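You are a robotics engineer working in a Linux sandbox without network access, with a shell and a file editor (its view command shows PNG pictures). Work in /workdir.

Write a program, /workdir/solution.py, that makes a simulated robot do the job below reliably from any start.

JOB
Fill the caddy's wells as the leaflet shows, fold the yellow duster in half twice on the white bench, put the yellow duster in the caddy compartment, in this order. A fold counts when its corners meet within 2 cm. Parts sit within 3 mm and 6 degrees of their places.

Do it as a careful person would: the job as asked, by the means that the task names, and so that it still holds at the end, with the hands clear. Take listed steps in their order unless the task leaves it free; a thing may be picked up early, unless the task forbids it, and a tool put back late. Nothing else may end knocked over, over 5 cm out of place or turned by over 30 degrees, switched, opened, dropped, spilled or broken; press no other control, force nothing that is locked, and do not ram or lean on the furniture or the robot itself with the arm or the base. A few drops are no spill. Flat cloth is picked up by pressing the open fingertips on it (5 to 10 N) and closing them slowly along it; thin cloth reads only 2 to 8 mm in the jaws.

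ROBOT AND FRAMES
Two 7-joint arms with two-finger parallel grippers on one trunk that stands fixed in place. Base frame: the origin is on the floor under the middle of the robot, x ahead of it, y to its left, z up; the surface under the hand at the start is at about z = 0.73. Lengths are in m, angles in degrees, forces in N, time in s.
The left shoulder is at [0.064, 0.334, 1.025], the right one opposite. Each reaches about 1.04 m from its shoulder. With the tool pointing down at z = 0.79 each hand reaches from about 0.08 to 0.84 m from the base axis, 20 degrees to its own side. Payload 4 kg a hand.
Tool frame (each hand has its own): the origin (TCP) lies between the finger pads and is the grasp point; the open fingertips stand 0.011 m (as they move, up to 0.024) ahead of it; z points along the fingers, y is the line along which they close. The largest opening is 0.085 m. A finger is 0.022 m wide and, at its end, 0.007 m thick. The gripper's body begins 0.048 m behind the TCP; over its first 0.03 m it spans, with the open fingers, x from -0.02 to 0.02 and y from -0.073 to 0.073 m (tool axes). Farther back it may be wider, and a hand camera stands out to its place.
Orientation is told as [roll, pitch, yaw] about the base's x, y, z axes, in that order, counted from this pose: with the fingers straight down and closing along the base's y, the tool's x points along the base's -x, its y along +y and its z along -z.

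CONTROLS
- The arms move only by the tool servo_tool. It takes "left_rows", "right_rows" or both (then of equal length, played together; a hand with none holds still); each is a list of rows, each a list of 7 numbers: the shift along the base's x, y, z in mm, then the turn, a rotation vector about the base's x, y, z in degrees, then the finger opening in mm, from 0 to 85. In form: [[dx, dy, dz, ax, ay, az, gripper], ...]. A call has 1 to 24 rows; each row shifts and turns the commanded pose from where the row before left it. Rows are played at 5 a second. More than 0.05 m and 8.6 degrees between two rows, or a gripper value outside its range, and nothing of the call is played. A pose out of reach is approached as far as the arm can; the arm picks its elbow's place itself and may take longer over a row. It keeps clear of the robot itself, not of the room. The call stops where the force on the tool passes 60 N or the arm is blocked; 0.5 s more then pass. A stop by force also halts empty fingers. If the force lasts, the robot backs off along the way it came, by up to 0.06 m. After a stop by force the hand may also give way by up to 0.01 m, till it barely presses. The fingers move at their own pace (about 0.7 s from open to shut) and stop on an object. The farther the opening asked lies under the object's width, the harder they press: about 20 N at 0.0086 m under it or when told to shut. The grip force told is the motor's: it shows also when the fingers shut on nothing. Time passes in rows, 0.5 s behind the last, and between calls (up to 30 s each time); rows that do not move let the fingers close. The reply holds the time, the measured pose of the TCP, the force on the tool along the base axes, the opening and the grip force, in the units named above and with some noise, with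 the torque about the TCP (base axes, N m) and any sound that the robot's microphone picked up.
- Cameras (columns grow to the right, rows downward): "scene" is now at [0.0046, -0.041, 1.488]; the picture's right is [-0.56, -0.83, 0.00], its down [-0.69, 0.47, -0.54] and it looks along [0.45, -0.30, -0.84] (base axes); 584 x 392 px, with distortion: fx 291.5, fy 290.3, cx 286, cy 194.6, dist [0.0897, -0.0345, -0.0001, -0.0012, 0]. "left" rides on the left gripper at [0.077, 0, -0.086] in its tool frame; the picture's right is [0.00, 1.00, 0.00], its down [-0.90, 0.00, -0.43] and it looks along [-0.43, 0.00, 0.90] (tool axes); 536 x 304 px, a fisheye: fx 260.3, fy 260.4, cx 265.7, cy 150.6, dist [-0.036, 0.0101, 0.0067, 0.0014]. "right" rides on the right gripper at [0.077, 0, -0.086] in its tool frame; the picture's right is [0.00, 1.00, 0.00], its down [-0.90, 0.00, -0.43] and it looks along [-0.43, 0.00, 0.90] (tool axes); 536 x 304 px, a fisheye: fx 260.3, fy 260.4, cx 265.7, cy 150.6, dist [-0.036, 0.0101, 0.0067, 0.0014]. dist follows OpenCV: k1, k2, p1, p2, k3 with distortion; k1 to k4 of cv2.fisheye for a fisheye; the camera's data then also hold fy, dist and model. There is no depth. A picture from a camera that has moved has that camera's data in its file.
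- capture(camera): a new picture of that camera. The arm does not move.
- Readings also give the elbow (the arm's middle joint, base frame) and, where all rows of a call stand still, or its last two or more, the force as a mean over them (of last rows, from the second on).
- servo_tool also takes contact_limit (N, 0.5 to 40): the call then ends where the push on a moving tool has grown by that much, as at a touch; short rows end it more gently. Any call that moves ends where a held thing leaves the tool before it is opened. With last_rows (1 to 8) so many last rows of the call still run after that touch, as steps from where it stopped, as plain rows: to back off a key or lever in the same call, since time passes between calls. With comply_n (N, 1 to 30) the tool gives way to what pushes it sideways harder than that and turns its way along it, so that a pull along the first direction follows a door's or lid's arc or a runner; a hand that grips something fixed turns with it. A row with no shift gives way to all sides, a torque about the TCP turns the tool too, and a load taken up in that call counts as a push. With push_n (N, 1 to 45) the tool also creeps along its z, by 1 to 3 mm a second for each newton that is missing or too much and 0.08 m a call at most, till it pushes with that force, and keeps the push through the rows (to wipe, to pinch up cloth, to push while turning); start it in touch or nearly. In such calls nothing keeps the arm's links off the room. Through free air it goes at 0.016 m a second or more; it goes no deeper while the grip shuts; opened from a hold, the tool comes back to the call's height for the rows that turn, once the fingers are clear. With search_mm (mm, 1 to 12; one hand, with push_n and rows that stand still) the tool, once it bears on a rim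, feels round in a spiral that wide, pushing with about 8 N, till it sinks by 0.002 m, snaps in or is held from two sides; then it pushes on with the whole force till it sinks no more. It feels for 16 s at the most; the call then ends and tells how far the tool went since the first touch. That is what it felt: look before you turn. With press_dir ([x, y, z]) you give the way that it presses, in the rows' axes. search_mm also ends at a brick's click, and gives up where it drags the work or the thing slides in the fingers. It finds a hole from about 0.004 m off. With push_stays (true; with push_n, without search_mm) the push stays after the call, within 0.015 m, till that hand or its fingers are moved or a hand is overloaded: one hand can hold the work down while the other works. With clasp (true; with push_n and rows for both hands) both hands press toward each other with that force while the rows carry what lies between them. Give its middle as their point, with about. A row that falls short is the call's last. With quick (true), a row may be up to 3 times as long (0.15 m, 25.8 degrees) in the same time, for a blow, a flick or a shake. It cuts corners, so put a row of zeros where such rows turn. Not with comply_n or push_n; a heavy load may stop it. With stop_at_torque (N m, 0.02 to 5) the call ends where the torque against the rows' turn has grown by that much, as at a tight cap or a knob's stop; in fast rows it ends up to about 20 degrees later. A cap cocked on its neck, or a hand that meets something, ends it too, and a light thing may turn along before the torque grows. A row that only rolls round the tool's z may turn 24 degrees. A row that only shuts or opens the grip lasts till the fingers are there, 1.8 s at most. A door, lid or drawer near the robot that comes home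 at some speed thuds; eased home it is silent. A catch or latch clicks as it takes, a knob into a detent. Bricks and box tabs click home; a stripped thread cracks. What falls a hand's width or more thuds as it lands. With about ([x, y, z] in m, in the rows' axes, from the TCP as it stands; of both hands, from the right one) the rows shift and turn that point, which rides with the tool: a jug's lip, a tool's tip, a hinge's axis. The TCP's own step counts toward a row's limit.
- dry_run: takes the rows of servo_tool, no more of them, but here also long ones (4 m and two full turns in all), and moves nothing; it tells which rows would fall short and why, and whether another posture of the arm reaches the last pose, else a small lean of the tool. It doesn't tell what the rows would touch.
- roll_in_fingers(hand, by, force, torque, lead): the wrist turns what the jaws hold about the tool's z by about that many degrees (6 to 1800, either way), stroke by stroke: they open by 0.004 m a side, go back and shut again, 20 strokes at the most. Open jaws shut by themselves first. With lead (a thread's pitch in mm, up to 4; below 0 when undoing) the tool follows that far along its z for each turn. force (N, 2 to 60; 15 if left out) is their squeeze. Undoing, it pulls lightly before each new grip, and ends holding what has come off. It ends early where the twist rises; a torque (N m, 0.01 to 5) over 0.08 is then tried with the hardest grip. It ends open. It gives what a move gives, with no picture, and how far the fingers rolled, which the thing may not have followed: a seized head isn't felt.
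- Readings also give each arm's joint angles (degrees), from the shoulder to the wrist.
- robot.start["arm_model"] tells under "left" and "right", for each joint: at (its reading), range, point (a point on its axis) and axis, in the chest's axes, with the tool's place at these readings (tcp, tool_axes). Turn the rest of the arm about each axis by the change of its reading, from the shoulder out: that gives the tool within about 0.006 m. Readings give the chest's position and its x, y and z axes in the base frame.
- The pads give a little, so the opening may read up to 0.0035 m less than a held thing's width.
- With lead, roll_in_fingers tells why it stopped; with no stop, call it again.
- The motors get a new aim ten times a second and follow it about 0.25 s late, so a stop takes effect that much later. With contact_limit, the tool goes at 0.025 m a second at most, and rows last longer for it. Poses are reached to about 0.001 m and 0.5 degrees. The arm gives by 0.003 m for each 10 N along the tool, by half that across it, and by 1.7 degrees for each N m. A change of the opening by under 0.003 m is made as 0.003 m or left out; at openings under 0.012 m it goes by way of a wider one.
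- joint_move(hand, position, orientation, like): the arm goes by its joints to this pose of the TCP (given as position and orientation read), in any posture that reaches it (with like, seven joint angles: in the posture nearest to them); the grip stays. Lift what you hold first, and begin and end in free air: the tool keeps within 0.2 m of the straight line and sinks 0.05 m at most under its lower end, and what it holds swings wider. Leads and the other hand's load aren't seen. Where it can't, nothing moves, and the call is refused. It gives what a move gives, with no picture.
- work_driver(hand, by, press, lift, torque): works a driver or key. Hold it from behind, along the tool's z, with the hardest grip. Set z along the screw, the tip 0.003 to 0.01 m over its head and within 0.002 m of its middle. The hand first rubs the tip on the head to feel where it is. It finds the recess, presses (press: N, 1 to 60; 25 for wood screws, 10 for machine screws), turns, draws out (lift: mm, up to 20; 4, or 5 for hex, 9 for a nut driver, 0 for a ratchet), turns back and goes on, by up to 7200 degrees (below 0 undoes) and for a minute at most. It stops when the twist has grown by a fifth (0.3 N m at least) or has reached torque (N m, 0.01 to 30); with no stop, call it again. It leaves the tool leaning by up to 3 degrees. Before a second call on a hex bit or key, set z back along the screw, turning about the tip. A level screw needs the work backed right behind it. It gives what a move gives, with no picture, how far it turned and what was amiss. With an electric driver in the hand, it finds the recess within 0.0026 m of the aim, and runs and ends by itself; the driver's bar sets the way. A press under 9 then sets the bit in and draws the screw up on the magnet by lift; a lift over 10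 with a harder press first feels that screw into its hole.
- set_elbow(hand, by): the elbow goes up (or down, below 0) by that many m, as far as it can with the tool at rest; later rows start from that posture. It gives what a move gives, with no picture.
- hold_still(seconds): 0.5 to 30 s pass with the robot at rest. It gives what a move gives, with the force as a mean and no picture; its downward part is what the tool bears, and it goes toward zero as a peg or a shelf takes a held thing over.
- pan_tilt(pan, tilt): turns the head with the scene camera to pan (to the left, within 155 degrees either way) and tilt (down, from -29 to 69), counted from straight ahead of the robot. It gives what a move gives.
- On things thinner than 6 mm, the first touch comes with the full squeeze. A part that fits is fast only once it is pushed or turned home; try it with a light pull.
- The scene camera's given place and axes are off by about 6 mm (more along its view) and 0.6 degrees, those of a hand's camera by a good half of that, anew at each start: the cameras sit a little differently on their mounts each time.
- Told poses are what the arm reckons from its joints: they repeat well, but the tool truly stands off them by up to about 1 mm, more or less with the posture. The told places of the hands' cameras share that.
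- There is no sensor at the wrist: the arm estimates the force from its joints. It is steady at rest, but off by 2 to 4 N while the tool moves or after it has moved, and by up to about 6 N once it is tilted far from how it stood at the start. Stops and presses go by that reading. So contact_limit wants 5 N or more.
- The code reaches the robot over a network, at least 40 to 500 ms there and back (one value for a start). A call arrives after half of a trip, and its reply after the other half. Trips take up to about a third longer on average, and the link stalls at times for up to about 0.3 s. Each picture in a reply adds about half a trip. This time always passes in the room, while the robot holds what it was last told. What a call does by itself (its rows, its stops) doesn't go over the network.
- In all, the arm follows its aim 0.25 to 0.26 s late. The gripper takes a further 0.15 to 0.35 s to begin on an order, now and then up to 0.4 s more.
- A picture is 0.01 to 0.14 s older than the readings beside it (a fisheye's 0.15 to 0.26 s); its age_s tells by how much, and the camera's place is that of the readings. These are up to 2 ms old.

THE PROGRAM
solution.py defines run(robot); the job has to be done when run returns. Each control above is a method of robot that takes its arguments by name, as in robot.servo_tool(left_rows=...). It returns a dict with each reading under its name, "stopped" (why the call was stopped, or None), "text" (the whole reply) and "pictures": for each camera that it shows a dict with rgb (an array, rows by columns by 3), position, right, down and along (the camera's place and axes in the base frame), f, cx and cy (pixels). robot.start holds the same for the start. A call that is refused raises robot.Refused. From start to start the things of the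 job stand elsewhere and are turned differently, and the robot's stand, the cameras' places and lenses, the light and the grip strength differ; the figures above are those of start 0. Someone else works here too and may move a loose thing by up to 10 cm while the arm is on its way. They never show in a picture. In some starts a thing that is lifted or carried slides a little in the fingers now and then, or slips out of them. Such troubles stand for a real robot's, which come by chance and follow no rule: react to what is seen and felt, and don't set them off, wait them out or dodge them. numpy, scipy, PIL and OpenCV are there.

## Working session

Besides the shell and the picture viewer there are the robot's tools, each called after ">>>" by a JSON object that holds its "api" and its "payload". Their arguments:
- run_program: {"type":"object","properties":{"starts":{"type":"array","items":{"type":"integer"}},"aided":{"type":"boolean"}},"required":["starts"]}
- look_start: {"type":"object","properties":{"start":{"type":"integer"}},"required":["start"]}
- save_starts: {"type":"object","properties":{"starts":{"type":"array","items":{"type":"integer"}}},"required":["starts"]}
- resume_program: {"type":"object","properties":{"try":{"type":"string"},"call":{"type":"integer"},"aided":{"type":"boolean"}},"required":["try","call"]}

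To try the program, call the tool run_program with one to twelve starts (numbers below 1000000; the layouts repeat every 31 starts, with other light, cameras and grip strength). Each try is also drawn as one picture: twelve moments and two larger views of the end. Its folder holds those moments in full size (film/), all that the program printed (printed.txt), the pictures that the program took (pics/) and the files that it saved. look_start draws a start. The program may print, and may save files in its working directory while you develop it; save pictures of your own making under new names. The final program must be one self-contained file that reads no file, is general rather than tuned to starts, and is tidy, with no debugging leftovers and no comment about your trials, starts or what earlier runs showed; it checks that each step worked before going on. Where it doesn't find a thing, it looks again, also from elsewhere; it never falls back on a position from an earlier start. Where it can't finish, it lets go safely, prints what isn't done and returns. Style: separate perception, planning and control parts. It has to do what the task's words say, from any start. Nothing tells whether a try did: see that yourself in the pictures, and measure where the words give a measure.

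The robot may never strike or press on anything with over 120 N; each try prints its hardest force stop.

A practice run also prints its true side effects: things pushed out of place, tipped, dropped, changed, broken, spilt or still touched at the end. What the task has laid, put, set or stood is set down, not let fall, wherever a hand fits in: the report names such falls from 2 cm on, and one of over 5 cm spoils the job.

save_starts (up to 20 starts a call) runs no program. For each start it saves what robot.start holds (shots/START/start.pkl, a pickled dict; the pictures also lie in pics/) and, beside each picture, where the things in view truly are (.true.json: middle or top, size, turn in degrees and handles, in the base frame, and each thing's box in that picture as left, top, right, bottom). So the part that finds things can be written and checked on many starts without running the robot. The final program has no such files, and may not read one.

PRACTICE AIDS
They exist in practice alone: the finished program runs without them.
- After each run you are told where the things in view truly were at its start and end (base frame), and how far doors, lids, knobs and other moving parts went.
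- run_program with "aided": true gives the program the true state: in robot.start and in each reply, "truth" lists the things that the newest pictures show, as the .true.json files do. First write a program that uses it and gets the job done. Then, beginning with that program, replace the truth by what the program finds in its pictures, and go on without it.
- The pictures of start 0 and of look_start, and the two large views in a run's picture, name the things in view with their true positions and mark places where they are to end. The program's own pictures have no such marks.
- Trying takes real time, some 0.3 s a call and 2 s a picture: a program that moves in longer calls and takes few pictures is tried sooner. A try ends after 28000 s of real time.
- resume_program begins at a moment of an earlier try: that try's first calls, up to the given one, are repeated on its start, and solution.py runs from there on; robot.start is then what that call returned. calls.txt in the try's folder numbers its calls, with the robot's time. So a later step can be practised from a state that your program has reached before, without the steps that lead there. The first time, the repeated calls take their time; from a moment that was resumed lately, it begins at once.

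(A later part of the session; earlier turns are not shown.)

```bash
cd /workdir; cat src/75_cloth.py src/80_rig.py
```

```text
# --------------------------------------------------------------------------------------
# Planning: handling the duster
# --------------------------------------------------------------------------------------

# Two fingertips on the cloth or the bench, `width` apart along `across`, with the anchor between them.
Pinch = namedtuple("Pinch", "anchor across R width")
RIDGE_INSET, RIDGE_WIDTH, RIDGE_TILT = 0.016, 0.036, 9
DRAG_WIDTH = 0.07
LOWEST_FINGER = BENCH_TOP + 0.004
SWING_PIVOT, SWING = np.array([-0.0625, 0.151, 0.0]), np.radians(101)

# Jaws that take the duster by its faces where it stands out over the bench's edge. It leaves them at `point` toward
# `forward`, dipping by `dip` degrees. The camera is to the left (`side` 1) or the right (-1), and the wrist
# `askew` degrees to the right.
Grip = namedtuple("Grip", "point forward dip side askew")
GRIP_DIP, GRIP_GAP = 18, 0.004
FACES_WIDTH, FACES_TOUCH = 0.05, UP * fingertip(0.0)
RIDGE_END, OVERSHOOT, SWEEP_RISE = -0.175, -0.005, 0.003
OVERHANG = {HALVED: 0.025, QUARTERED: 0.018}
ASIDE, MAX_PULL, STOW_SHIFT, STOW_DRAG = 0.03, 0.08, 0.025, 0.005


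def pinch_pose(pinch, opening=None, lift=0.0):
    """The tool's pose while the fingers are this far apart."""
    edge = -FINGER_HALF_WIDTH * np.sign(pinch.R[2, 0]) * (abs(pinch.R[2, 0]) > 0.03)
    touch = [edge, 0.0, fingertip(pinch.width if opening is None else opening)]
    return Pose(pinch.anchor + UP * lift - pinch.R @ touch, pinch.R)


def tilt_of(pinch):
    return np.degrees(np.arcsin(pinch.R[2, 0]))


def low_terrain(scene):
    """The terrain for work with the fingertips on the bench."""
    return Terrain(scene, 0.008, -0.004)


def ridge_pinches(terrain, frame):
    """By hand, the pinch at its end of the flat duster's middle line; None if one can't be made."""
    pinches = {}
    for hand, side in zip(HANDS, (1, -1)):
        anchor = place(frame, [0.0, side * (DUSTER_SIDE / 2 - RIDGE_INSET), 0.001])
        options = (Pinch(anchor, frame.R[:, 0], tool_frame(-frame.R[:, 1], tilt), RIDGE_WIDTH) for tilt in range(RIDGE_TILT, 40))
        pinches[hand] = next((pinch for pinch in options if can_take(hand, pinch_pose(pinch))), None)
        if pinches[hand] is None or terrain.lift(pinch_pose(pinches[hand]), hand_skin(RIDGE_WIDTH)) > 0:
            return None
    return pinches


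def spot_cost(scene, terrain, frame):
    """How ill a place suits the first fold."""
    rim = place(frame, polygon(rectangle(*np.outer([1, 1], [-0.5, 0.5])) * DUSTER_SIDE, 8)[0])
    x, y, _ = local_to(scene.bench, rim).T
    if x.min() < -BENCH_DEPTH / 2 - 0.003 or y.min() < -BENCH_WIDTH / 2 or scene.ground(rim, 0.004).max() > BENCH_TOP:
        return np.inf
    pinches = ridge_pinches(terrain, frame)
    return sum(map(tilt_of, pinches.values())) if pinches else np.inf


def folding_spot(scene, frame):
    """Where the flat duster, turned as it is, is best pinched by both hands."""
    terrain = low_terrain(scene)
    points = place(scene.bench, lattice(np.arange(-0.17, -0.09, 0.01), np.arange(-0.23, -0.07, 0.01), 0.0).reshape(-1, 3))
    costs = np.array([spot_cost(scene, terrain, Pose(point, frame.R)) for point in points]).reshape(8, -1)
    costs = np.minimum(ndimage.maximum_filter(costs, 3), costs + 8).ravel() + 20 * length(points - frame.p)
    return Pose(points[np.argmin(costs)], frame.R) if np.isfinite(costs.min()) else None


def sliding(pose, frames):
    """The tool's poses, from this one on, while the duster under its fingertips goes through these frames."""
    return [compose(frame, compose(inverse(frames[0]), pose)) for frame in frames]


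def drag_pinch(terrain, hand, frames, lead, tilts=range(0, 45, 3)):
    """The open fingertips on the duster, side by side and `lead` ahead of its middle, to slide it through frames; or None."""
    start, way = frames[0], unit(frames[-1].p - frames[0].p)
    anchor, angles = level(start.p + lead * way, BENCH_TOP + 0.001), heading(start.R[:, 0]) + HEADINGS
    options = [(tilt + 25 * abs(np.cross(along(angle), way)[2]) + 10 * (sign < 0), angle, sign * tilt)
               for angle in angles for tilt in tilts for sign in (1, -1)]
    for _, angle, tilt in sorted(options):
        pinch = Pinch(anchor, along(angle + np.pi / 2), tool_frame(along(angle), tilt), DRAG_WIDTH)
        poses = sliding(pinch_pose(pinch), frames)
        if all(in_reach(hand, pose) for pose in poses) and is_free(terrain, hand, poses, DRAG_WIDTH):
            return pinch
    return None


def half_turn(terrain, hand, frame, goal):
    """The fingertips on the folded duster's middle, and the frames that turn it round and take it on to a point; or None."""
    for side, by in itertools.product((1, -1), (-np.pi, np.pi)):
        pinch = Pinch(level(frame.p, BENCH_TOP + 0.001), frame.R[:, 1], tool_frame(side * frame.R[:, 0]), DRAG_WIDTH)
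        by += wrap(heading(terrain.grid.frame.R[:, 0]) - heading(frame.R[:, 0]))
        frames = [Pose(frame.p, turn(UP * angle) @ frame.R) for angle in np.linspace(0, by, 13)]
        frames.append(Pose(goal, frames[-1].R))
        poses = sliding(pinch_pose(pinch), frames)
        if all(in_reach(hand, pose) for pose in poses) and is_free(terrain, hand, poses, DRAG_WIDTH):
            return pinch, frames
    return None


def leaning(R, direction, degrees):
    """The tool's axes with the wrist swung toward a direction."""
    return turn(np.cross(UP, direction) * np.radians(degrees)) @ R


def lowest(pose, opening):
    """How high the hand's lowest point is."""
    return place(pose, hand_skin(opening))[:, 2].min()


def carrying(touches, stations, step=0.012, floor=LOWEST_FINGER):
    """Rows that take the pinched cloth through stations. By hand: where the cloth is in the tool frame, and
    for each station where it is to be, with the tool's axes."""
    ways = {hand: [] for hand in touches}
    for k in range(1, len(next(iter(stations.values())))):
        legs = {hand: (way[k - 1], way[k].p - way[k - 1].p, turn_vector(way[k].R @ way[k - 1].R.T)) for hand, way in stations.items()}
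        count = int(max(max(length(shift) / step, length(by) / 0.07) for _, shift, by in legs.values())) + 1
        for hand, (start, shift, by) in legs.items():
            for share in np.arange(1, count + 1) / count:
                pose = leaned_into_reach(hand, start.p + shift * share, turn(by * share) @ start.R, touches[hand])
                ways[hand].append(moved(pose, UP * max(floor - lowest(pose, 0.003), 0.0)))
    return ways


def past_plate(scene):
    """The leftmost place along the bench's near edge at which a level hand is well clear of the robot's plate."""
    plate = local_to(scene.bench, rectangle(*ROBOT_PLATE, BENCH_TOP))
    return plate[plate[:, 0] > -BENCH_DEPTH / 2 - 0.1, 1].min(initial=0.1) - 0.055


def strip_middle(scene, y):
    """How far to the left the middle of the halved duster is laid: near y, with room to swing it round."""
    spots = lattice(np.arange(-0.28, -0.04, 0.01), np.arange(-0.2, 0.1, 0.005), 0.0)
    taken = spots[scene.ground(place(scene.bench, spots)) > BENCH_TOP]
    return max(min(y, taken[:, 1].min(initial=0.1) - 0.185, past_plate(scene) - 0.062), -0.235)


def ridge_ways(scene, held):
    """Ways for both hands to lift the duster by its middle line, so that its halves hang together, and to lay it down.

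    The first ones draw it onto the bench over the near edge, with the hands leaning more and more away from the robot.
    """
    ahead, left = scene.bench.R.T[:2]
    middle, across = (held["left"].p + held["right"].p) / 2, held["left"].p - held["right"].p
    square = turn(UP * wrap(heading(left) - heading(across)))
    y = strip_middle(scene, local_to(scene.bench, middle)[1])
    over_edge = ((-0.335, 0.10), (-0.335, 0.05), (-0.27, 0.04), (RIDGE_END - 0.033, 0.015), (RIDGE_END, 0.006))
    on_top = ((-0.27, 0.13), (-0.19, 0.085), (-0.07, 0.006))
    for stops, leans in ((over_edge, (0, 0)), (over_edge, (15, 0)), (over_edge, (25, 0)), (over_edge, (25, 15)),
                         (over_edge, (35, 25)), (on_top, (15, 15)), (on_top, (30, 15))):
        stations = {}
        for hand, side, lean in zip(HANDS, (1, -1), leans):
            out = side * (length(across) / 2 + 0.002)
            stations[hand] = [held[hand], moved(held[hand], UP * stops[0][1])] + [
                Pose(place(scene.bench, [x, y + out, z + 0.001]), leaning(square @ held[hand].R, ahead, lean)) for x, z in stops]
        wrists = [pose.p - WRIST_BACK * pose.R[:, 2] for pose in stations["left"][2:]]
        if length(level(wrists - SHOULDER["right"])).min() > 0.21:
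            yield stations


def swing_way(scene, held):
    """Stations for the hand that keeps the right end of the crease. It draws that end round to the back, about the
    point where the strip turns by itself."""
    pivot = held.p + scene.bench.R @ SWING_PIVOT
    return [Pose(pivot + R @ (held.p - pivot), R @ held.R) for R in turn(np.outer(np.linspace(0, SWING, 11), UP))]


def by_faces(grip, ahead=0.0, up=0.0, dip=None):
    """A station for a grip, that far ahead and up from its point."""
    R = leaning(tool_frame(grip.side * np.cross(UP, grip.forward)), -grip.forward, 90 - (grip.dip if dip is None else dip))
    return Pose(grip.point + ahead * grip.forward + up * UP, R @ turn([0.0, np.radians(grip.askew) * grip.side, 0.0]))


def fits_at_edge(scene, pose):
    """Whether the open hand, low in front of the bench, is clear of the robot's plate and the table beside the bench."""
    points = place(pose, hand_skin(FACES_WIDTH))
    beside = local_to(scene.bench, points)[:, 1] < 0.01 - BENCH_WIDTH / 2
    over_plate = within(upright(0, 0, 0, 0), ROBOT_PLATE, points, 0.015)
    return bool(np.all(points[:, 2] > np.where(over_plate, ROBOT_PLATE_TOP + 0.025, np.where(beside, BENCH_TOP + 0.012, 0.0))))


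def near_side(sheet, stage):
    """The frame at the point by which the duster is taken: the middle of the strip's end, or near the packet's corners."""
    R = frame_of(sheet.corners).R
    return Pose(sheet.corners[1:3].mean(axis=0) + R @ [-stage.depth, ASIDE * (stage is QUARTERED), 0.0], R)


def way_to_edge(scene, point, stage):
    """The shift that brings this point of the duster out over the bench's edge, where it can be taken."""
    x, y, _ = local_to(scene.bench, point)
    return scene.bench.R @ [-BENCH_DEPTH / 2 - OVERHANG[stage] - x, min(past_plate(scene) - y, 0.0), 0.0]


def edge_grips(scene, frame):
    """The grips at the bench's edge that fit this point of the duster's near side."""
    forward = frame.R[:, 0]
    back = (local_to(scene.bench, frame.p)[0] + BENCH_DEPTH / 2 + GRIP_GAP) / (forward @ scene.bench.R[:, 0])
    grips = (Grip(level(frame.p - back * forward, BENCH_TOP + 0.002), forward, dip, side, askew)
             for side, dip, askew in itertools.product((-1, 1), (GRIP_DIP, GRIP_DIP + 10), (0, 12, 22)))
    return [grip for grip in grips if fits_at_edge(scene, compose(by_faces(grip), Pose(-FACES_TOUCH, np.eye(3))))]


def way_in(grip):
    """Stations from over the bench's edge down in front of it, and on to the grip."""
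    return [by_faces(grip, 0.015, 0.15, 90), by_faces(grip, -0.043, 0.06, 52), by_faces(grip, -0.055), by_faces(grip)]


def over_way(grip, far_end, pull, dip):
    """Stations that pull the strip nearer and take its near end up and over onto its far end, like a page of a book."""
    span = 2 * (far_end - grip.point) @ grip.forward - DUSTER_SIDE + OVERSHOOT
    arch = ((0.03, 0.3, 0.12), (0.2, 0.78, 0.42), (0.5, 1, 0.72), (0.75, 0.72, 0.92), (0.92, 0.3, 1), (1, 0, 1))
    return [by_faces(grip)] + [by_faces(grip, span * share - pull, 0.44 * span * rise + 0.004 * share, grip.dip + (180 - dip - grip.dip) * turned)
                               for share, rise, turned in arch]


def folding_way(terrain, hand, grip, far_end):
    """The way over that ends with the fingers as flat as the arm can hold them; or None."""
    options = sorted((max(dip, 60) + 0.01 * dip + 100 * pull, pull, dip) for pull in (0.0, MAX_PULL / 2, MAX_PULL) for dip in range(43, 110, 4))
    for _, pull, dip in options:
        way = over_way(grip, far_end, pull, dip)
        if all(in_reach(hand, compose(station, Pose(-FACES_TOUCH, np.eye(3)))) for station in way[-3:]):
            if is_free(terrain, hand, carrying({hand: FACES_TOUCH}, {hand: way[2:]})[hand]):
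                log('FOLD WAY', grip[2:], pull, dip)
                return way
    return None


def way_up(grip):
    """Stations that raise the folded duster till it hangs."""
    return [by_faces(grip, *stop) for stop in ((), (0.0, 0.025, grip.dip + 8), (0.012, 0.06, 52), (0.045, 0.1, 75), (0.08, 0.14, 90))]


def stowing_ways(scene, hand, grip, start):
    """Ways from start to hang the duster into the compartment and lay it down there, the gentlest first.

    Each comes with its cost and with the direction in which the duster then lies from the fingers.
    """
    terrain, high, options = Terrain(scene, 0.005, 0.001), CADDY_FLOOR + 0.19, []
    for quarter, off, dip, twist in itertools.product(range(4), {0, grip.askew}, (46, 52, 60, 72), (-1, 0, 1)):
        forward, lengthwise = along(heading(scene.caddy.R[:, 0]) + np.radians(90 * quarter - off)), quarter % 2
        middle = place(scene.caddy, rectangle(*COMPARTMENT).mean(axis=0) - [0.006 * lengthwise, 0.0, 0.0])
        there = grip._replace(point=level(middle, CADDY_FLOOR) + ASIDE * np.cross(UP, forward), forward=forward)
        stops = ((0.067, 1.0, 0.122, 1.0), (0.04, 1.0, 0.098, 0.65), (-0.009, 0.6, 0.06, 0.25), (-0.041, 0.2, 0.027, 0.05), (-0.048, 0.0, 0.006, 0.0))
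        down = [by_faces(there, ahead + (STOW_SHIFT + STOW_DRAG * drag) * lengthwise, up, dip + (90 - dip) * steep) for ahead, drag, up, steep in stops]
        by = wrap(heading(down[0].R[:, 1]) - heading(start.R[:, 1])) + 2 * np.pi * twist
        across = [Pose(level(start.p + (down[0].p - start.p) * share, high), turn(UP * by * share) @ start.R) for share in np.linspace(0, 1, 5)]
        if abs(by) < 4:
            options.append((dip + off + 2 * abs(by) - 10 * lengthwise, [start] + across + down, forward))
    for cost, way, forward in sorted(options, key=lambda option: option[0]):
        poses = carrying({hand: FACES_TOUCH}, {hand: way}, 0.025, CADDY_FLOOR + 0.004)[hand]
        if length(turn_vector(poses[-1].R @ way[-1].R.T)) < 0.15 and is_free(terrain, hand, poses):
            yield cost, way, forward


def is_free(terrain, hand, way, opening=0.008):
    """Whether the hand can pass through these poses without meeting something or overturning its wrist."""
    rolls = [wrist_roll(hand, pose) for pose in way]
    return (max(map(abs, rolls)) < ROLL_LIMIT and abs(np.diff(rolls)).max() < 1
            and all(terrain.lift(pose, hand_skin(opening)) <= 0 for pose in way[::-2]))
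# --------------------------------------------------------------------------------------
# Control: the arms and their cameras
# --------------------------------------------------------------------------------------

MOST_ROWS = 24
DOWN = [0.0, 0.0, -1.0]
TOOL_AT_ZERO = [-1.0, 1.0, -1.0]


class Setback(Exception):
    """A step did not work; the message tells which."""


class Rig:
    """Both arms, with what they read and what they were last told."""

    def __init__(self, robot):
        self.robot = robot
        self._read(robot.start)
        self.aim = dict(self.pose)
        self.opening = {hand: min(self.width(hand), WIDE_OPEN) for hand in HANDS}
        self.mount = {hand: np.zeros(6) for hand in HANDS}
        self.at_rest = True

    def _read(self, reply):
        self.reply = reply
        self.pose = {hand: Pose(np.array(reply[hand + "_position"]),
                                Rotation.from_euler("xyz", reply[hand + "_orientation"], degrees=True).as_matrix()
                                * TOOL_AT_ZERO) for hand in HANDS}

    def width(self, hand):
        return self.reply[hand + "_gripper_width"]

    def force(self, hand):
        return np.array(self.reply[hand + "_ft_force"])

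    def last_joint(self, hand):
        return np.radians(self.reply[hand + "_joint angles"][6]) * (-1 if hand == "left" else 1)

    def wait(self, seconds=0.5):
        self._read(self.robot.hold_still(seconds=seconds))

    def turn_head(self, pan, tilt):
        self._read(self.robot.pan_tilt(pan=pan, tilt=tilt))
        self.wait()

    def rest(self):
        """Waits until neither the arms nor the fingers move."""
        for _ in range(6):
            if self.at_rest:
                break
            before = {hand: (self.pose[hand], self.width(hand)) for hand in HANDS}
            self.wait()
            self.at_rest = all(length(self.pose[hand].p - pose.p) < 0.0008 and abs(self.width(hand) - width) < 0.0005
                               and length(turn_vector(self.pose[hand].R @ pose.R.T)) < 0.006
                               for hand, (pose, width) in before.items())

    def settle(self, *hands):
        """In free air: takes the poses reached as the ones to go on from."""
        self.rest()
        self.aim.update({hand: self.pose[hand] for hand in hands})

    def view_of(self, camera, picture):
        if camera not in HANDS:
            return View(picture)
        return View(picture, self.pose[camera], self.width(camera), self.mount[camera])

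    def look(self, camera):
        self.rest()
        return self.view_of(camera, self.robot.capture(camera=camera)["pictures"][camera])

    def _rows(self, hand, track):
        lasts = [self.aim[hand]] + [pose for pose, _ in track]
        return [np.r_[(pose.p - last.p) * 1000, np.degrees(turn_vector(pose.R @ last.R.T)), opening * 1000].tolist()
                for last, (pose, opening) in zip(lasts, track)]

    def _astray(self, hands):
        return any(length(self.pose[hand].p - self.aim[hand].p) > 0.009
                   or length(turn_vector(self.pose[hand].R @ self.aim[hand].R.T)) > 0.08 for hand in hands)

    def play(self, tracks, **options):
        """Plays lists of (pose, opening) by hand, and tells why they were stopped, if they were."""
        tracks = playable(self.aim, tracks)
        for first in range(0, max(map(len, tracks.values())), MOST_ROWS):
            piece = {hand: track[first:first + MOST_ROWS] for hand, track in tracks.items()}
            self._read(self.robot.servo_tool(**{hand + "_rows": self._rows(hand, piece[hand]) for hand in piece}, **options))
            self.at_rest = False
            for hand in piece:
                self.aim[hand], self.opening[hand] = piece[hand][-1]
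            stopped = self.reply["stopped"]
            if not stopped and "push_n" not in options and self._astray(tracks):
                self.rest()
                stopped = "the arm fell short" if self._astray(tracks) else None
            if stopped:
                self.aim.update({hand: self.pose[hand] for hand in tracks})
                return stopped
        return None

    def follow(self, ways, opening=None, **options):
        """Plays lists of poses by hand, with one more row at the end for the arm to catch up."""
        return self.play({hand: [(pose, self.opening[hand] if opening is None else opening) for pose in way + way[-1:]]
                          for hand, way in ways.items()}, **options)

    def move(self, goals, step=ROW_SHIFT, opening=None, **options):
        """Straight to nearby poses."""
        return self.follow({hand: in_rows([self.aim[hand], goal], step) for hand, goal in goals.items()}, opening, **options)

    def shift(self, hands, by, step=ROW_SHIFT, **options):
        return self.move({hand: moved(self.aim[hand], by) for hand in hands}, step, **options)

    def grip(self, hands, opening, rows=2, **options):
        return self.play({hand: [(self.aim[hand], opening)] * rows for hand in hands}, **options)

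    def press(self, hands, force, rows=2, **options):
        """Creeps straight down until the tools push with this force, and goes on from where they end."""
        self.play({hand: [(self.aim[hand], self.opening[hand])] * rows for hand in hands}, push_n=force, press_dir=DOWN, **options)
        self.aim.update({hand: self.pose[hand] for hand in hands})

    def is_awry(self, hand):
        """Whether the arm has worked itself into a posture with the elbow out or the wrist bent backward."""
        joints = self.reply[hand + "_joint angles"]
        return abs(joints[2]) > 35 or abs(joints[4]) > 45 or joints[5] < 0

    def rearrange(self, hand):
        """In free air: brings an arm that is awry back to having its elbow up."""
        if not self.is_awry(hand):
            return
        pose, sign = self.aim[hand], -1 if hand == "left" else 1
        bearing, roll = sign * np.degrees([heading(shoulder_to_wrist(hand, pose)), wrist_roll(hand, pose)])
        angles = Rotation.from_matrix(pose.R * TOOL_AT_ZERO).as_euler("xyz", degrees=True)
        log('REARRANGE', np.round(self.reply[hand + '_joint angles']))
        try:
            self._read(self.robot.joint_move(hand=hand, position=pose.p.tolist(), orientation=angles.tolist(),
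                                             like=[bearing, 25.0, 0.0, 100.0, 0.0, 55.0, roll]))
        except self.robot.Refused as e:
            log('REFUSED', e)
            self._read(self.robot.set_elbow(hand=hand, by=0.4))
        self.at_rest = False
        self.settle(hand)
        log('REARRANGED', np.round(self.reply[hand + "_joint angles"]), self.reply['text'][:0])

    def corrected(self, hand, goal):
        """The aim for a nearby pose, allowing for what the arm at rest now misses its aim by."""
        aim, pose = self.aim[hand], self.pose[hand]
        return Pose(goal.p + aim.p - pose.p, goal.R @ pose.R.T @ aim.R)

    def would_reach(self, ways):
        """Whether the robot expects to follow these lists of poses from where it stands."""
        count = max(map(len, ways.values()))
        picks = np.unique(np.linspace(0, count - 1, MOST_ROWS).round().astype(int))
        rows = {hand + "_rows": self._rows(hand, [(way[min(k, len(way) - 1)], self.opening[hand]) for k in picks])
                for hand, way in ways.items()}
        return not any("would fall short" in key for key in self.robot.dry_run(**rows))
```

```bash
cd /workdir; cat src/82_bench.py src/85_fill.py src/90_run.py
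```

```text
# --------------------------------------------------------------------------------------
# Control: getting about the bench and looking at it
# --------------------------------------------------------------------------------------

LOOK_HEIGHT, FREE_HEIGHT = 0.92, 0.96
SURVEY = ((0.02, 0.02), (0.02, 0.17), (0.12, 0.31), (0.0, 0.32), (-0.13, 0.32))
WIDER_SURVEY = ((-0.2, 0.15), (-0.15, 0.0), (-0.17, -0.2), (0.0, -0.2), (-0.05, 0.15), (0.2, 0.32), (-0.2, 0.32))


class Bench:
    """The robot at the bench: what it knows of the scene, and the moves that keep clear of it."""

    def __init__(self, robot):
        self.rig = Rig(robot)
        self.scene = None
        self.calibrated, self.parked = set(), set()
        self.hand = None

    def find_scene(self):
        """Finds the bench, the caddy and the leaflet, turning the head if the first pictures don't show them."""
        views = [self.rig.view_of(camera, picture) for camera, picture in self.rig.robot.start["pictures"].items()]
        for pan, tilt in ((0, 55), (40, 55), (-40, 55), (20, 68), (-20, 68), (None, None)):
            bench = find_bench(views)
            things = bench and (find_caddy(views, bench), find_leaflet(views, bench))
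            if things and None not in things:
                self.scene = Scene(bench, *things)
                return
            if pan is not None:
                self.rig.turn_head(pan, tilt)
                views.append(self.rig.look("scene"))
        raise Setback("the bench, the caddy and the leaflet were not all found")

    def way(self, hand, start, goal, joint, load=None):
        """Rows from start to goal. `load` is a held part with its pose in the tool frame."""
        skin = hand_skin(round(self.rig.opening[hand], 3) if load is None else opening_for(load[0], 0.0))
        if load is not None:
            skin = np.vstack([skin, place(load[1], part_skin(load[0], 0.008))])
        return route(Terrain(self.scene, TRAVEL_MARGIN, TRAVEL_MARGIN, load and load[0]), hand, start, goal, skin, joint)

    def travel(self, hand, goal, opening=None, load=None):
        rig = self.rig
        if opening is not None and abs(opening - rig.opening[hand]) > 0.001:
            rig.grip([hand], opening)
        rows = self.way(hand, rig.aim[hand], goal, rig.last_joint(hand), load)
        self.parked.discard(hand)
        if rows and rig.is_awry(hand) and not rig.would_reach({hand: rows}):
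            self.unwind(hand)
            rows = self.way(hand, rig.aim[hand], goal, rig.last_joint(hand), load)
        stopped = "no free way" if rows is None else rig.follow({hand: rows})
        if stopped:
            raise Setback(f"the {hand} hand did not get there: {stopped}")

    def unwind(self, hand):
        """Takes the hand up and away from the wall, where its arm is free to find a better posture."""
        rig, bench = self.rig, self.scene.bench
        high = leaned_into_reach(hand, level(rig.aim[hand].p, max(rig.aim[hand].p[2], FREE_HEIGHT)), rig.aim[hand].R)
        back = max(local_to(bench, high.p)[0] + 0.18, 0.0) * bench.R[:, 0]
        log('UNWIND', MM(high.p), np.round(rig.reply[hand + '_joint angles']))
        rig.follow({hand: in_rows([rig.aim[hand], high, leaned_into_reach(hand, high.p - back, high.R)])})
        rig.settle(hand)
        rig.rearrange(hand)

    def park(self, hand):
        if hand not in self.parked:
            self.travel(hand, parking(hand, self.scene.bench))
            self.parked.add(hand)

    def use(self, hand):
        """Makes room for a hand, and the first time finds how its camera sits."""
        self.park(OTHER[hand])
        self.hand = hand
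        if hand not in self.calibrated:
            self.calibrate(hand)

    def calibrate(self, hand):
        rig, scene = self.rig, self.scene
        point = level(place(scene.caddy, [0.06, 0.0, 0.0]), 0.87)
        rolls = np.radians([135, 45, -45, -135]) * (1 if wrist_roll(hand, rig.aim[hand]) > 0 else -1)
        views = []
        for roll in rolls:
            side = along(heading(point - SHOULDER[hand]) + roll)
            self.travel(hand, leaned_into_reach(hand, point, tool_frame(side)), WIDE_OPEN)
            views.append(rig.look(hand).without(scene.bodies()))
        caddy, fit = calibrate(views, scene.caddy, scene.empty_wells())
        if share_found(fit) < 0.5:
            caddy, fit = calibrate(views, find_caddy(views, scene.bench) or caddy, scene.empty_wells())
        if share_found(fit) < 0.5:
            raise Setback("the caddy was not found from close by")
        scene.move_caddy(caddy)
        rig.mount[hand] = fit.values[4:]
        self.calibrated.add(hand)
        return [view.mounted(rig.mount[hand]) for view in views]

    def follow_caddy(self, view):
        """Brings the caddy's pose up to date from a hand's view, with the head's help if it has been moved.

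        Tells how far it stood from where it was last seen.
        """
        scene, before = self.scene, self.scene.caddy
        caddy, fit = refine_caddy([view.without(scene.bodies())], before, scene.empty_wells())
        if share_found(fit) < 0.5:
            scene.move_caddy(find_caddy([view, self.rig.look("scene")], scene.bench, before) or before)
            caddy, fit = refine_caddy([view.without(scene.bodies())], scene.caddy, scene.empty_wells(), (12, 8, 5, 3, 2, 2))
        scene.move_caddy(caddy if share_found(fit) >= 0.5 else before)
        if share_found(fit) < 0.5:
            raise Setback("the caddy was not found")
        return length(place(caddy, rectangle(*CADDY_TOP_FACE)) - place(before, rectangle(*CADDY_TOP_FACE))).max()

    def look_over(self, point, height=LOOK_HEIGHT, local=(0.0, 0.0, 0.0)):
        """A view with a point of the tool over a point, and with the camera to the left or the right if that can be."""
        hand, now = self.hand, self.rig.aim[self.hand]
        terrain = Terrain(self.scene, TRAVEL_MARGIN, TRAVEL_MARGIN)

        def cost(pose):
            roll = wrist_roll(hand, pose)
            return (abs(roll - wrist_roll(hand, now)) * 0.3 + 10 * (abs(roll) > ROLL_LIMIT) + 4 * length(swing_and_twist(pose.R)[0])
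                    + 30 * max(terrain.lift(pose, hand_skin(WIDE_OPEN)), 0) + abs(pose.R[:, 0] @ self.scene.bench.R[:, 0]))

        pose = min((leaned_into_reach(hand, level(point, height), tool_frame(along(angle)), local) for angle in HEADINGS[::2]), key=cost)
        lift = max(terrain.lift(pose, hand_skin(WIDE_OPEN)), 0)
        if lift < 0.15:
            self.travel(hand, leaned_into_reach(hand, pose.p + UP * lift, pose.R), WIDE_OPEN)
        return self.rig.look(hand)

    def nearer_hand(self, point):
        return min(HANDS, key=lambda hand: abs(length(level(point - SHOULDER[hand])) - 0.4))

    def survey(self):
        """Looks the bench over, and tells the order of the parts that the leaflet shows."""
        scene = self.scene
        self.hand = self.nearer_hand(place(scene.bench, [0.0, 0.12, 0.0]))
        self.park(OTHER[self.hand])
        views = self.calibrate(self.hand)
        order = None
        for back, side in ((0.04, 0.0), (0.07, 0.06), (0.07, -0.06), (0.12, 0.0)):
            views.append(self.look_over(place(scene.leaflet, [-back, PLAN_CENTRE[0] + side, 0.0]), 0.91))
            scene.leaflet = find_leaflet(views, scene.bench) or scene.leaflet
            order = read_plan(views, scene.leaflet)
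            if order:
                break
        else:
            raise Setback("the leaflet could not be read")
        views += [self.look_over(place(scene.bench, [*stop, 0.0])) for stop in SURVEY]
        scene.bench = refine_bench(views, scene.bench)
        scene.board = find_board(views, scene.bench, scene.caddy)
        self.search(views)
        return order

    def search(self, views, first=()):
        """Looks for the parts whose places aren't known, from these points first and then all over the bench."""
        scene = self.scene
        stops = [*first, *(place(scene.bench, [*stop, 0.0]) for stop in (SURVEY if len(first) else ()) + WIDER_SURVEY)]
        while True:
            if len(views) > 1:
                find_parts(views, scene, scene.missing())
            if not scene.missing():
                return
            if not stops:
                raise Setback("not found: " + ", ".join(part.name for part in scene.missing()))
            views.append(self.look_over(stops.pop(0)))

    def look_again(self, part):
        """Forgets where a part was, and looks for it, first round that place."""
        last = self.scene.parts.pop(part).p
        ahead, left = self.scene.bench.R.T[:2]
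        self.search([], [last + 0.05 * left, last - 0.05 * left, last - 0.06 * ahead])
# --------------------------------------------------------------------------------------
# Control: filling the wells
# --------------------------------------------------------------------------------------

TOUCH = 6.0
SIGHT_HEIGHT = 0.022


class Filler:
    """Moves the parts, one transfer at a time. `hold` is the pose in the tool frame of the part in the fingers."""

    def __init__(self, bench):
        self.bench, self.rig, self.scene = bench, bench.rig, bench.scene
        self.part = self.hand = self.hold = None

    def fill_all(self):
        for part in self.bench.survey():
            self.fill(part)

    def check_all(self):
        """Sees that all parts still sit in their wells."""
        bench, scene = self.bench, self.scene
        unseen = dict(enumerate(scene.filled))
        for spot in ((0.03, 0.0), (0.09, 0.07), (0.09, -0.07), (0.15, 0.0)):
            view = bench.look_over(place(scene.caddy, [*spot, 0.0]), 0.89)
            bench.follow_caddy(view)
            unseen = {well: part for well, part in unseen.items() if not is_seated([view], scene, part, well)}
            if not unseen:
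                return
        raise Setback("no longer seen in its well: " + ", ".join(part.name for part in unseen.values()))

    def fill(self, part):
        """Puts a part in the next well."""
        for _ in range(12):
            transfer = self.choose(part)
            self.part, self.hand = transfer.part, transfer.hand
            try:
                self.carry_out(transfer)
            except Setback as setback:
                print(f"{transfer.part.name}: {setback}")
                self.get_rid()
                self.bench.look_again(transfer.part)
                if length(self.scene.parts[part].p - self.scene.seat(len(self.scene.filled)).p) < 0.006:
                    self.confirm(part, self.bench.look_over(self.scene.parts[part].p, 0.86))
            if part in self.scene.filled:
                return
        raise Setback(f"the {part.name} would not go into its well")

    def choose(self, part):
        """The cheapest next transfer that the robot expects to be able to follow."""
        rig, bench = self.rig, self.bench
        rolls = {hand: wrist_roll(hand, rig.aim[hand]) for hand in HANDS}
        hand_costs = {hand: 1.0 * (hand != bench.hand) + 0.5 * (hand not in bench.calibrated) for hand in HANDS}
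        for transfer in next_transfers(self.scene, part, rolls, hand_costs)[:8]:
            hand = transfer.hand
            bench.use(hand)
            there = bench.way(hand, rig.aim[hand], transfer.pick, rig.last_joint(hand))
            onward = bench.way(hand, transfer.pick, transfer.put, wrist_roll(hand, transfer.pick))
            if there and onward and rig.would_reach({hand: there}) and rig.would_reach({hand: there + onward}):
                return transfer
        raise Setback(f"there is no way to take the {part.name}")

    def carry_out(self, transfer):
        if not self.take(transfer.pick):
            return
        if transfer.well is None:
            self.set_down(transfer.put)
        else:
            self.insert(transfer.put, transfer.well)
        self.let_go()
        if transfer.well is None:
            self.check_put()
        elif not self.confirm(self.part, self.rig.look(self.hand)):
            raise Setback("it does not sit in its well")

    def over(self, tool):
        """The tool raised so that its fingertips are clear of the part."""
        top = place(self.scene.parts[self.part], part_skin(self.part, 0.008))[:, 2].max()
        lowest = place(tool, hand_skin(opening_for(self.part, FINGER_PLAY)))[:, 2].min()
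        return moved(tool, UP * (top + 0.012 - lowest))

    def take(self, pick):
        """Grips the part and lifts it, unless it stands a little otherwise than was planned for."""
        rig, scene, part, hand = self.rig, self.scene, self.part, self.hand
        planned = scene.parts[part]
        self.bench.travel(hand, self.over(pick), opening_for(part, FINGER_PLAY))
        pose, score = check_part([rig.look(hand)], scene, part, planned)
        log('TAKE',part.name,round(score,2),(pose.p-planned.p)*1000)
        if score < SURE * 0.8:
            raise Setback("it is not where it was seen")
        scene.parts[part] = pose = settled(scene, part, pose)
        shift = level(middle_of(part, pose) - middle_of(part, planned))
        if length(shift) > 0.004 or pose.R[:, 2] @ planned.R[:, 2] < np.cos(np.radians(7)):
            return False
        aim = rig.corrected(hand, moved(pick, shift))
        rig.move({hand: self.over(aim)})
        if rig.move({hand: aim}, 0.005, contact_limit=TOUCH + 1):
            if rig.pose[hand].p[2] > pick.p[2] + 0.002:
                raise Setback("the fingers met something on the way down")
            rig.shift([hand], UP * 0.003)
        rig.grip([hand], 0.0, 1)
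        rig.rest()
        self.hold = hold_of(rig.pose[hand], pose)
        self.check_grip()
        rig.shift([hand], UP * 0.012, 0.006)
        self.check_grip()
        return True

    def holds(self):
        return self.hold is not None and -0.008 < self.rig.width(self.hand) - 2 * radius_of(self.part) < 0.002

    def check_grip(self):
        if not self.holds():
            raise Setback("it is not in the fingers")

    def carry_to(self, tool):
        """Takes the part to a pose of the tool and looks how it lies in the fingers and where the caddy is.

        Tells whether both are about as they were thought to be.
        """
        rig, scene, part, hand, before = self.rig, self.scene, self.part, self.hand, self.hold
        self.bench.travel(hand, tool, load=(part, before))
        self.check_grip()
        view = rig.look(hand)
        hold, share = find_held(view.without(scene.bodies(without=[part])), part, before)
        if share < 0.28:
            raise Setback("it could not be made out in the fingers")
        self.hold, scene.parts[part] = hold, compose(view.tool, hold)
        astray = self.bench.follow_caddy(view) if view.camera.R[2, 2] < -0.6 else 0.0
        log('SIGHT',round(share,2),(hold.p-before.p)*1000,round(hold_tilt(hold)-hold_tilt(before),1),round(astray*1000,1),rig.width(hand))
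        return astray < 0.005 and length(hold.p - before.p) < 0.006 and abs(hold_tilt(hold) - hold_tilt(before)) < 7

    def new_put(self, puts):
        roll = wrist_roll(self.hand, self.rig.aim[self.hand])
        cost, put = best_put(Clearance(self.scene, self.part), puts, self.hand, self.hold, roll)
        if not np.isfinite(cost):
            raise Setback("it can't be set down as it lies in the fingers")
        return put

    def set_down(self, put):
        """Lowers the part in the compartment until that bears it."""
        rig, scene, part, hand = self.rig, self.scene, self.part, self.hand
        lying = is_lying(scene.parts[part])
        for _ in range(3):
            if self.carry_to(moved(put, UP * SIGHT_HEIGHT)):
                break
            put = self.new_put(into_compartment(scene, part, lying))
        self.lower(SIGHT_HEIGHT + 0.01)
        self.check_grip()
        scene.parts[part] = compose(rig.pose[hand], self.hold)

    def lower(self, most):
        """Down until something bears the hand, and back till it barely presses."""
        if self.rig.shift([self.hand], -UP * most, 0.0025, contact_limit=TOUCH):
            self.rig.shift([self.hand], UP * 0.001)

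    def insert(self, put, well):
        """Sights the part on its well and lowers it; where it lands on the rim, it is felt into the well."""
        rig, scene, part, hand = self.rig, self.scene, self.part, self.hand

        def at(height):
            return tool_for(self.hold, moved(scene.seat(well), UP * (WELL_DEPTH + height)), swing_and_twist(put.R)[1])

        def depth():
            return CADDY_TOP - compose(rig.pose[hand], self.hold).p[2]

        for _ in range(5):
            if not self.carry_to(at(SIGHT_HEIGHT)):
                put = self.new_put(into_well(scene, well))
                continue
            rig.move({hand: rig.corrected(hand, at(0.005))}, 0.01)
            rig.shift([hand], -UP * (WELL_DEPTH + 0.01), 0.0025, contact_limit=TOUCH + 1)
            log('DOWN',(compose(rig.pose[hand], self.hold).p-scene.seat(well).p)@tool_frame(at(0).R[:,0])*1000,rig.force(hand))
            for feeling in ({}, {"search_mm": 2.5}):
                if depth() < WELL_DEPTH - 0.003 and (depth() < WELL_DEPTH / 2 or not feeling):
                    rig.press([hand], 8, rows=8, **feeling)
                    log('FELT',feeling,(compose(rig.pose[hand], self.hold).p-scene.seat(well).p)@tool_frame(at(0).R[:,0])*1000,rig.force(hand))
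            self.check_grip()
            if depth() >= WELL_DEPTH / 2:
                rig.shift([hand], UP * 0.001)
                scene.parts[part] = scene.seat(well)
                return
            rig.shift([hand], UP * (max(depth(), 0.0) + 0.008), 0.004)
        raise Setback("it would not go into its well")

    def let_go(self):
        """Opens the fingers and raises them clear of the part."""
        rig, hand = self.rig, self.hand
        if rig.opening[hand] == 0.0:
            rig.grip([hand], opening_for(self.part, RELEASE_PLAY), 1)
        self.hold = None
        rig.settle(hand)
        rig.move({hand: leaned_into_reach(hand, rig.aim[hand].p + UP * 0.065, rig.aim[hand].R)}, 0.015)

    def get_rid(self):
        """Frees the hand: what it holds is set down in the compartment, or failing that right under it."""
        if self.holds():
            try:
                self.set_down(self.new_put(into_compartment(self.scene, self.part, False)))
            except Setback:
                self.lower(0.15 if self.holds() else 0.0)
        self.let_go()

    def free_hand(self):
        if self.hold is not None:
            self.get_rid()

    def check_put(self):
        """Sees that the part is where it was put in the compartment."""
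        scene, part = self.scene, self.part
        views = [self.rig.look(self.hand), self.bench.look_over(middle_of(part, scene.parts[part]))]
        pose, score = check_part(views, scene, part, scene.parts[part])
        log('PUT',part.name,round(score,2),(pose.p-scene.parts[part].p)*1000)
        if score < SURE * 0.8:
            raise Setback("it is not where it was put")
        scene.parts[part] = settled(scene, part, pose)

    def confirm(self, part, view):
        """Counts the part as done if the view shows it seated in the next well."""
        scene, well = self.scene, len(self.scene.filled)
        self.bench.follow_caddy(view)
        if is_seated([view], scene, part, well):
            scene.filled.append(part)
            scene.parts[part] = scene.seat(well)
        return part in scene.filled
# --------------------------------------------------------------------------------------
# The job
# --------------------------------------------------------------------------------------

STEPS = ("fill the caddy's wells", "fold the duster in half", "fold it in half again", "put it in the compartment")


def worked(step, *arguments):
    """Does a step and tells whether it worked; if it didn't, prints why."""
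    try:
        step(*arguments)
    except Exception as trouble:
        log('EXC', _tb.format_exc()[-700:].replace('\n', ' | '))
        print(f"Stopped: {trouble}")
        return False
    return True


def run(robot):
    bench, undone = Bench(robot), list(STEPS)
    if worked(bench.find_scene):
        filler, folder = Filler(bench), Folder(bench)
        for step in (filler.fill_all, folder.fold_once, folder.fold_again, folder.stow):
            if not worked(step):
                break
            undone.pop(0)
        worked(filler.free_hand)
        worked(folder.let_go)
        if not undone and not worked(filler.check_all):
            undone.append(STEPS[0])
        for hand in HANDS:
            worked(bench.park, hand)
    print("Not done: " + "; ".join(undone) if undone else "Done.")
```

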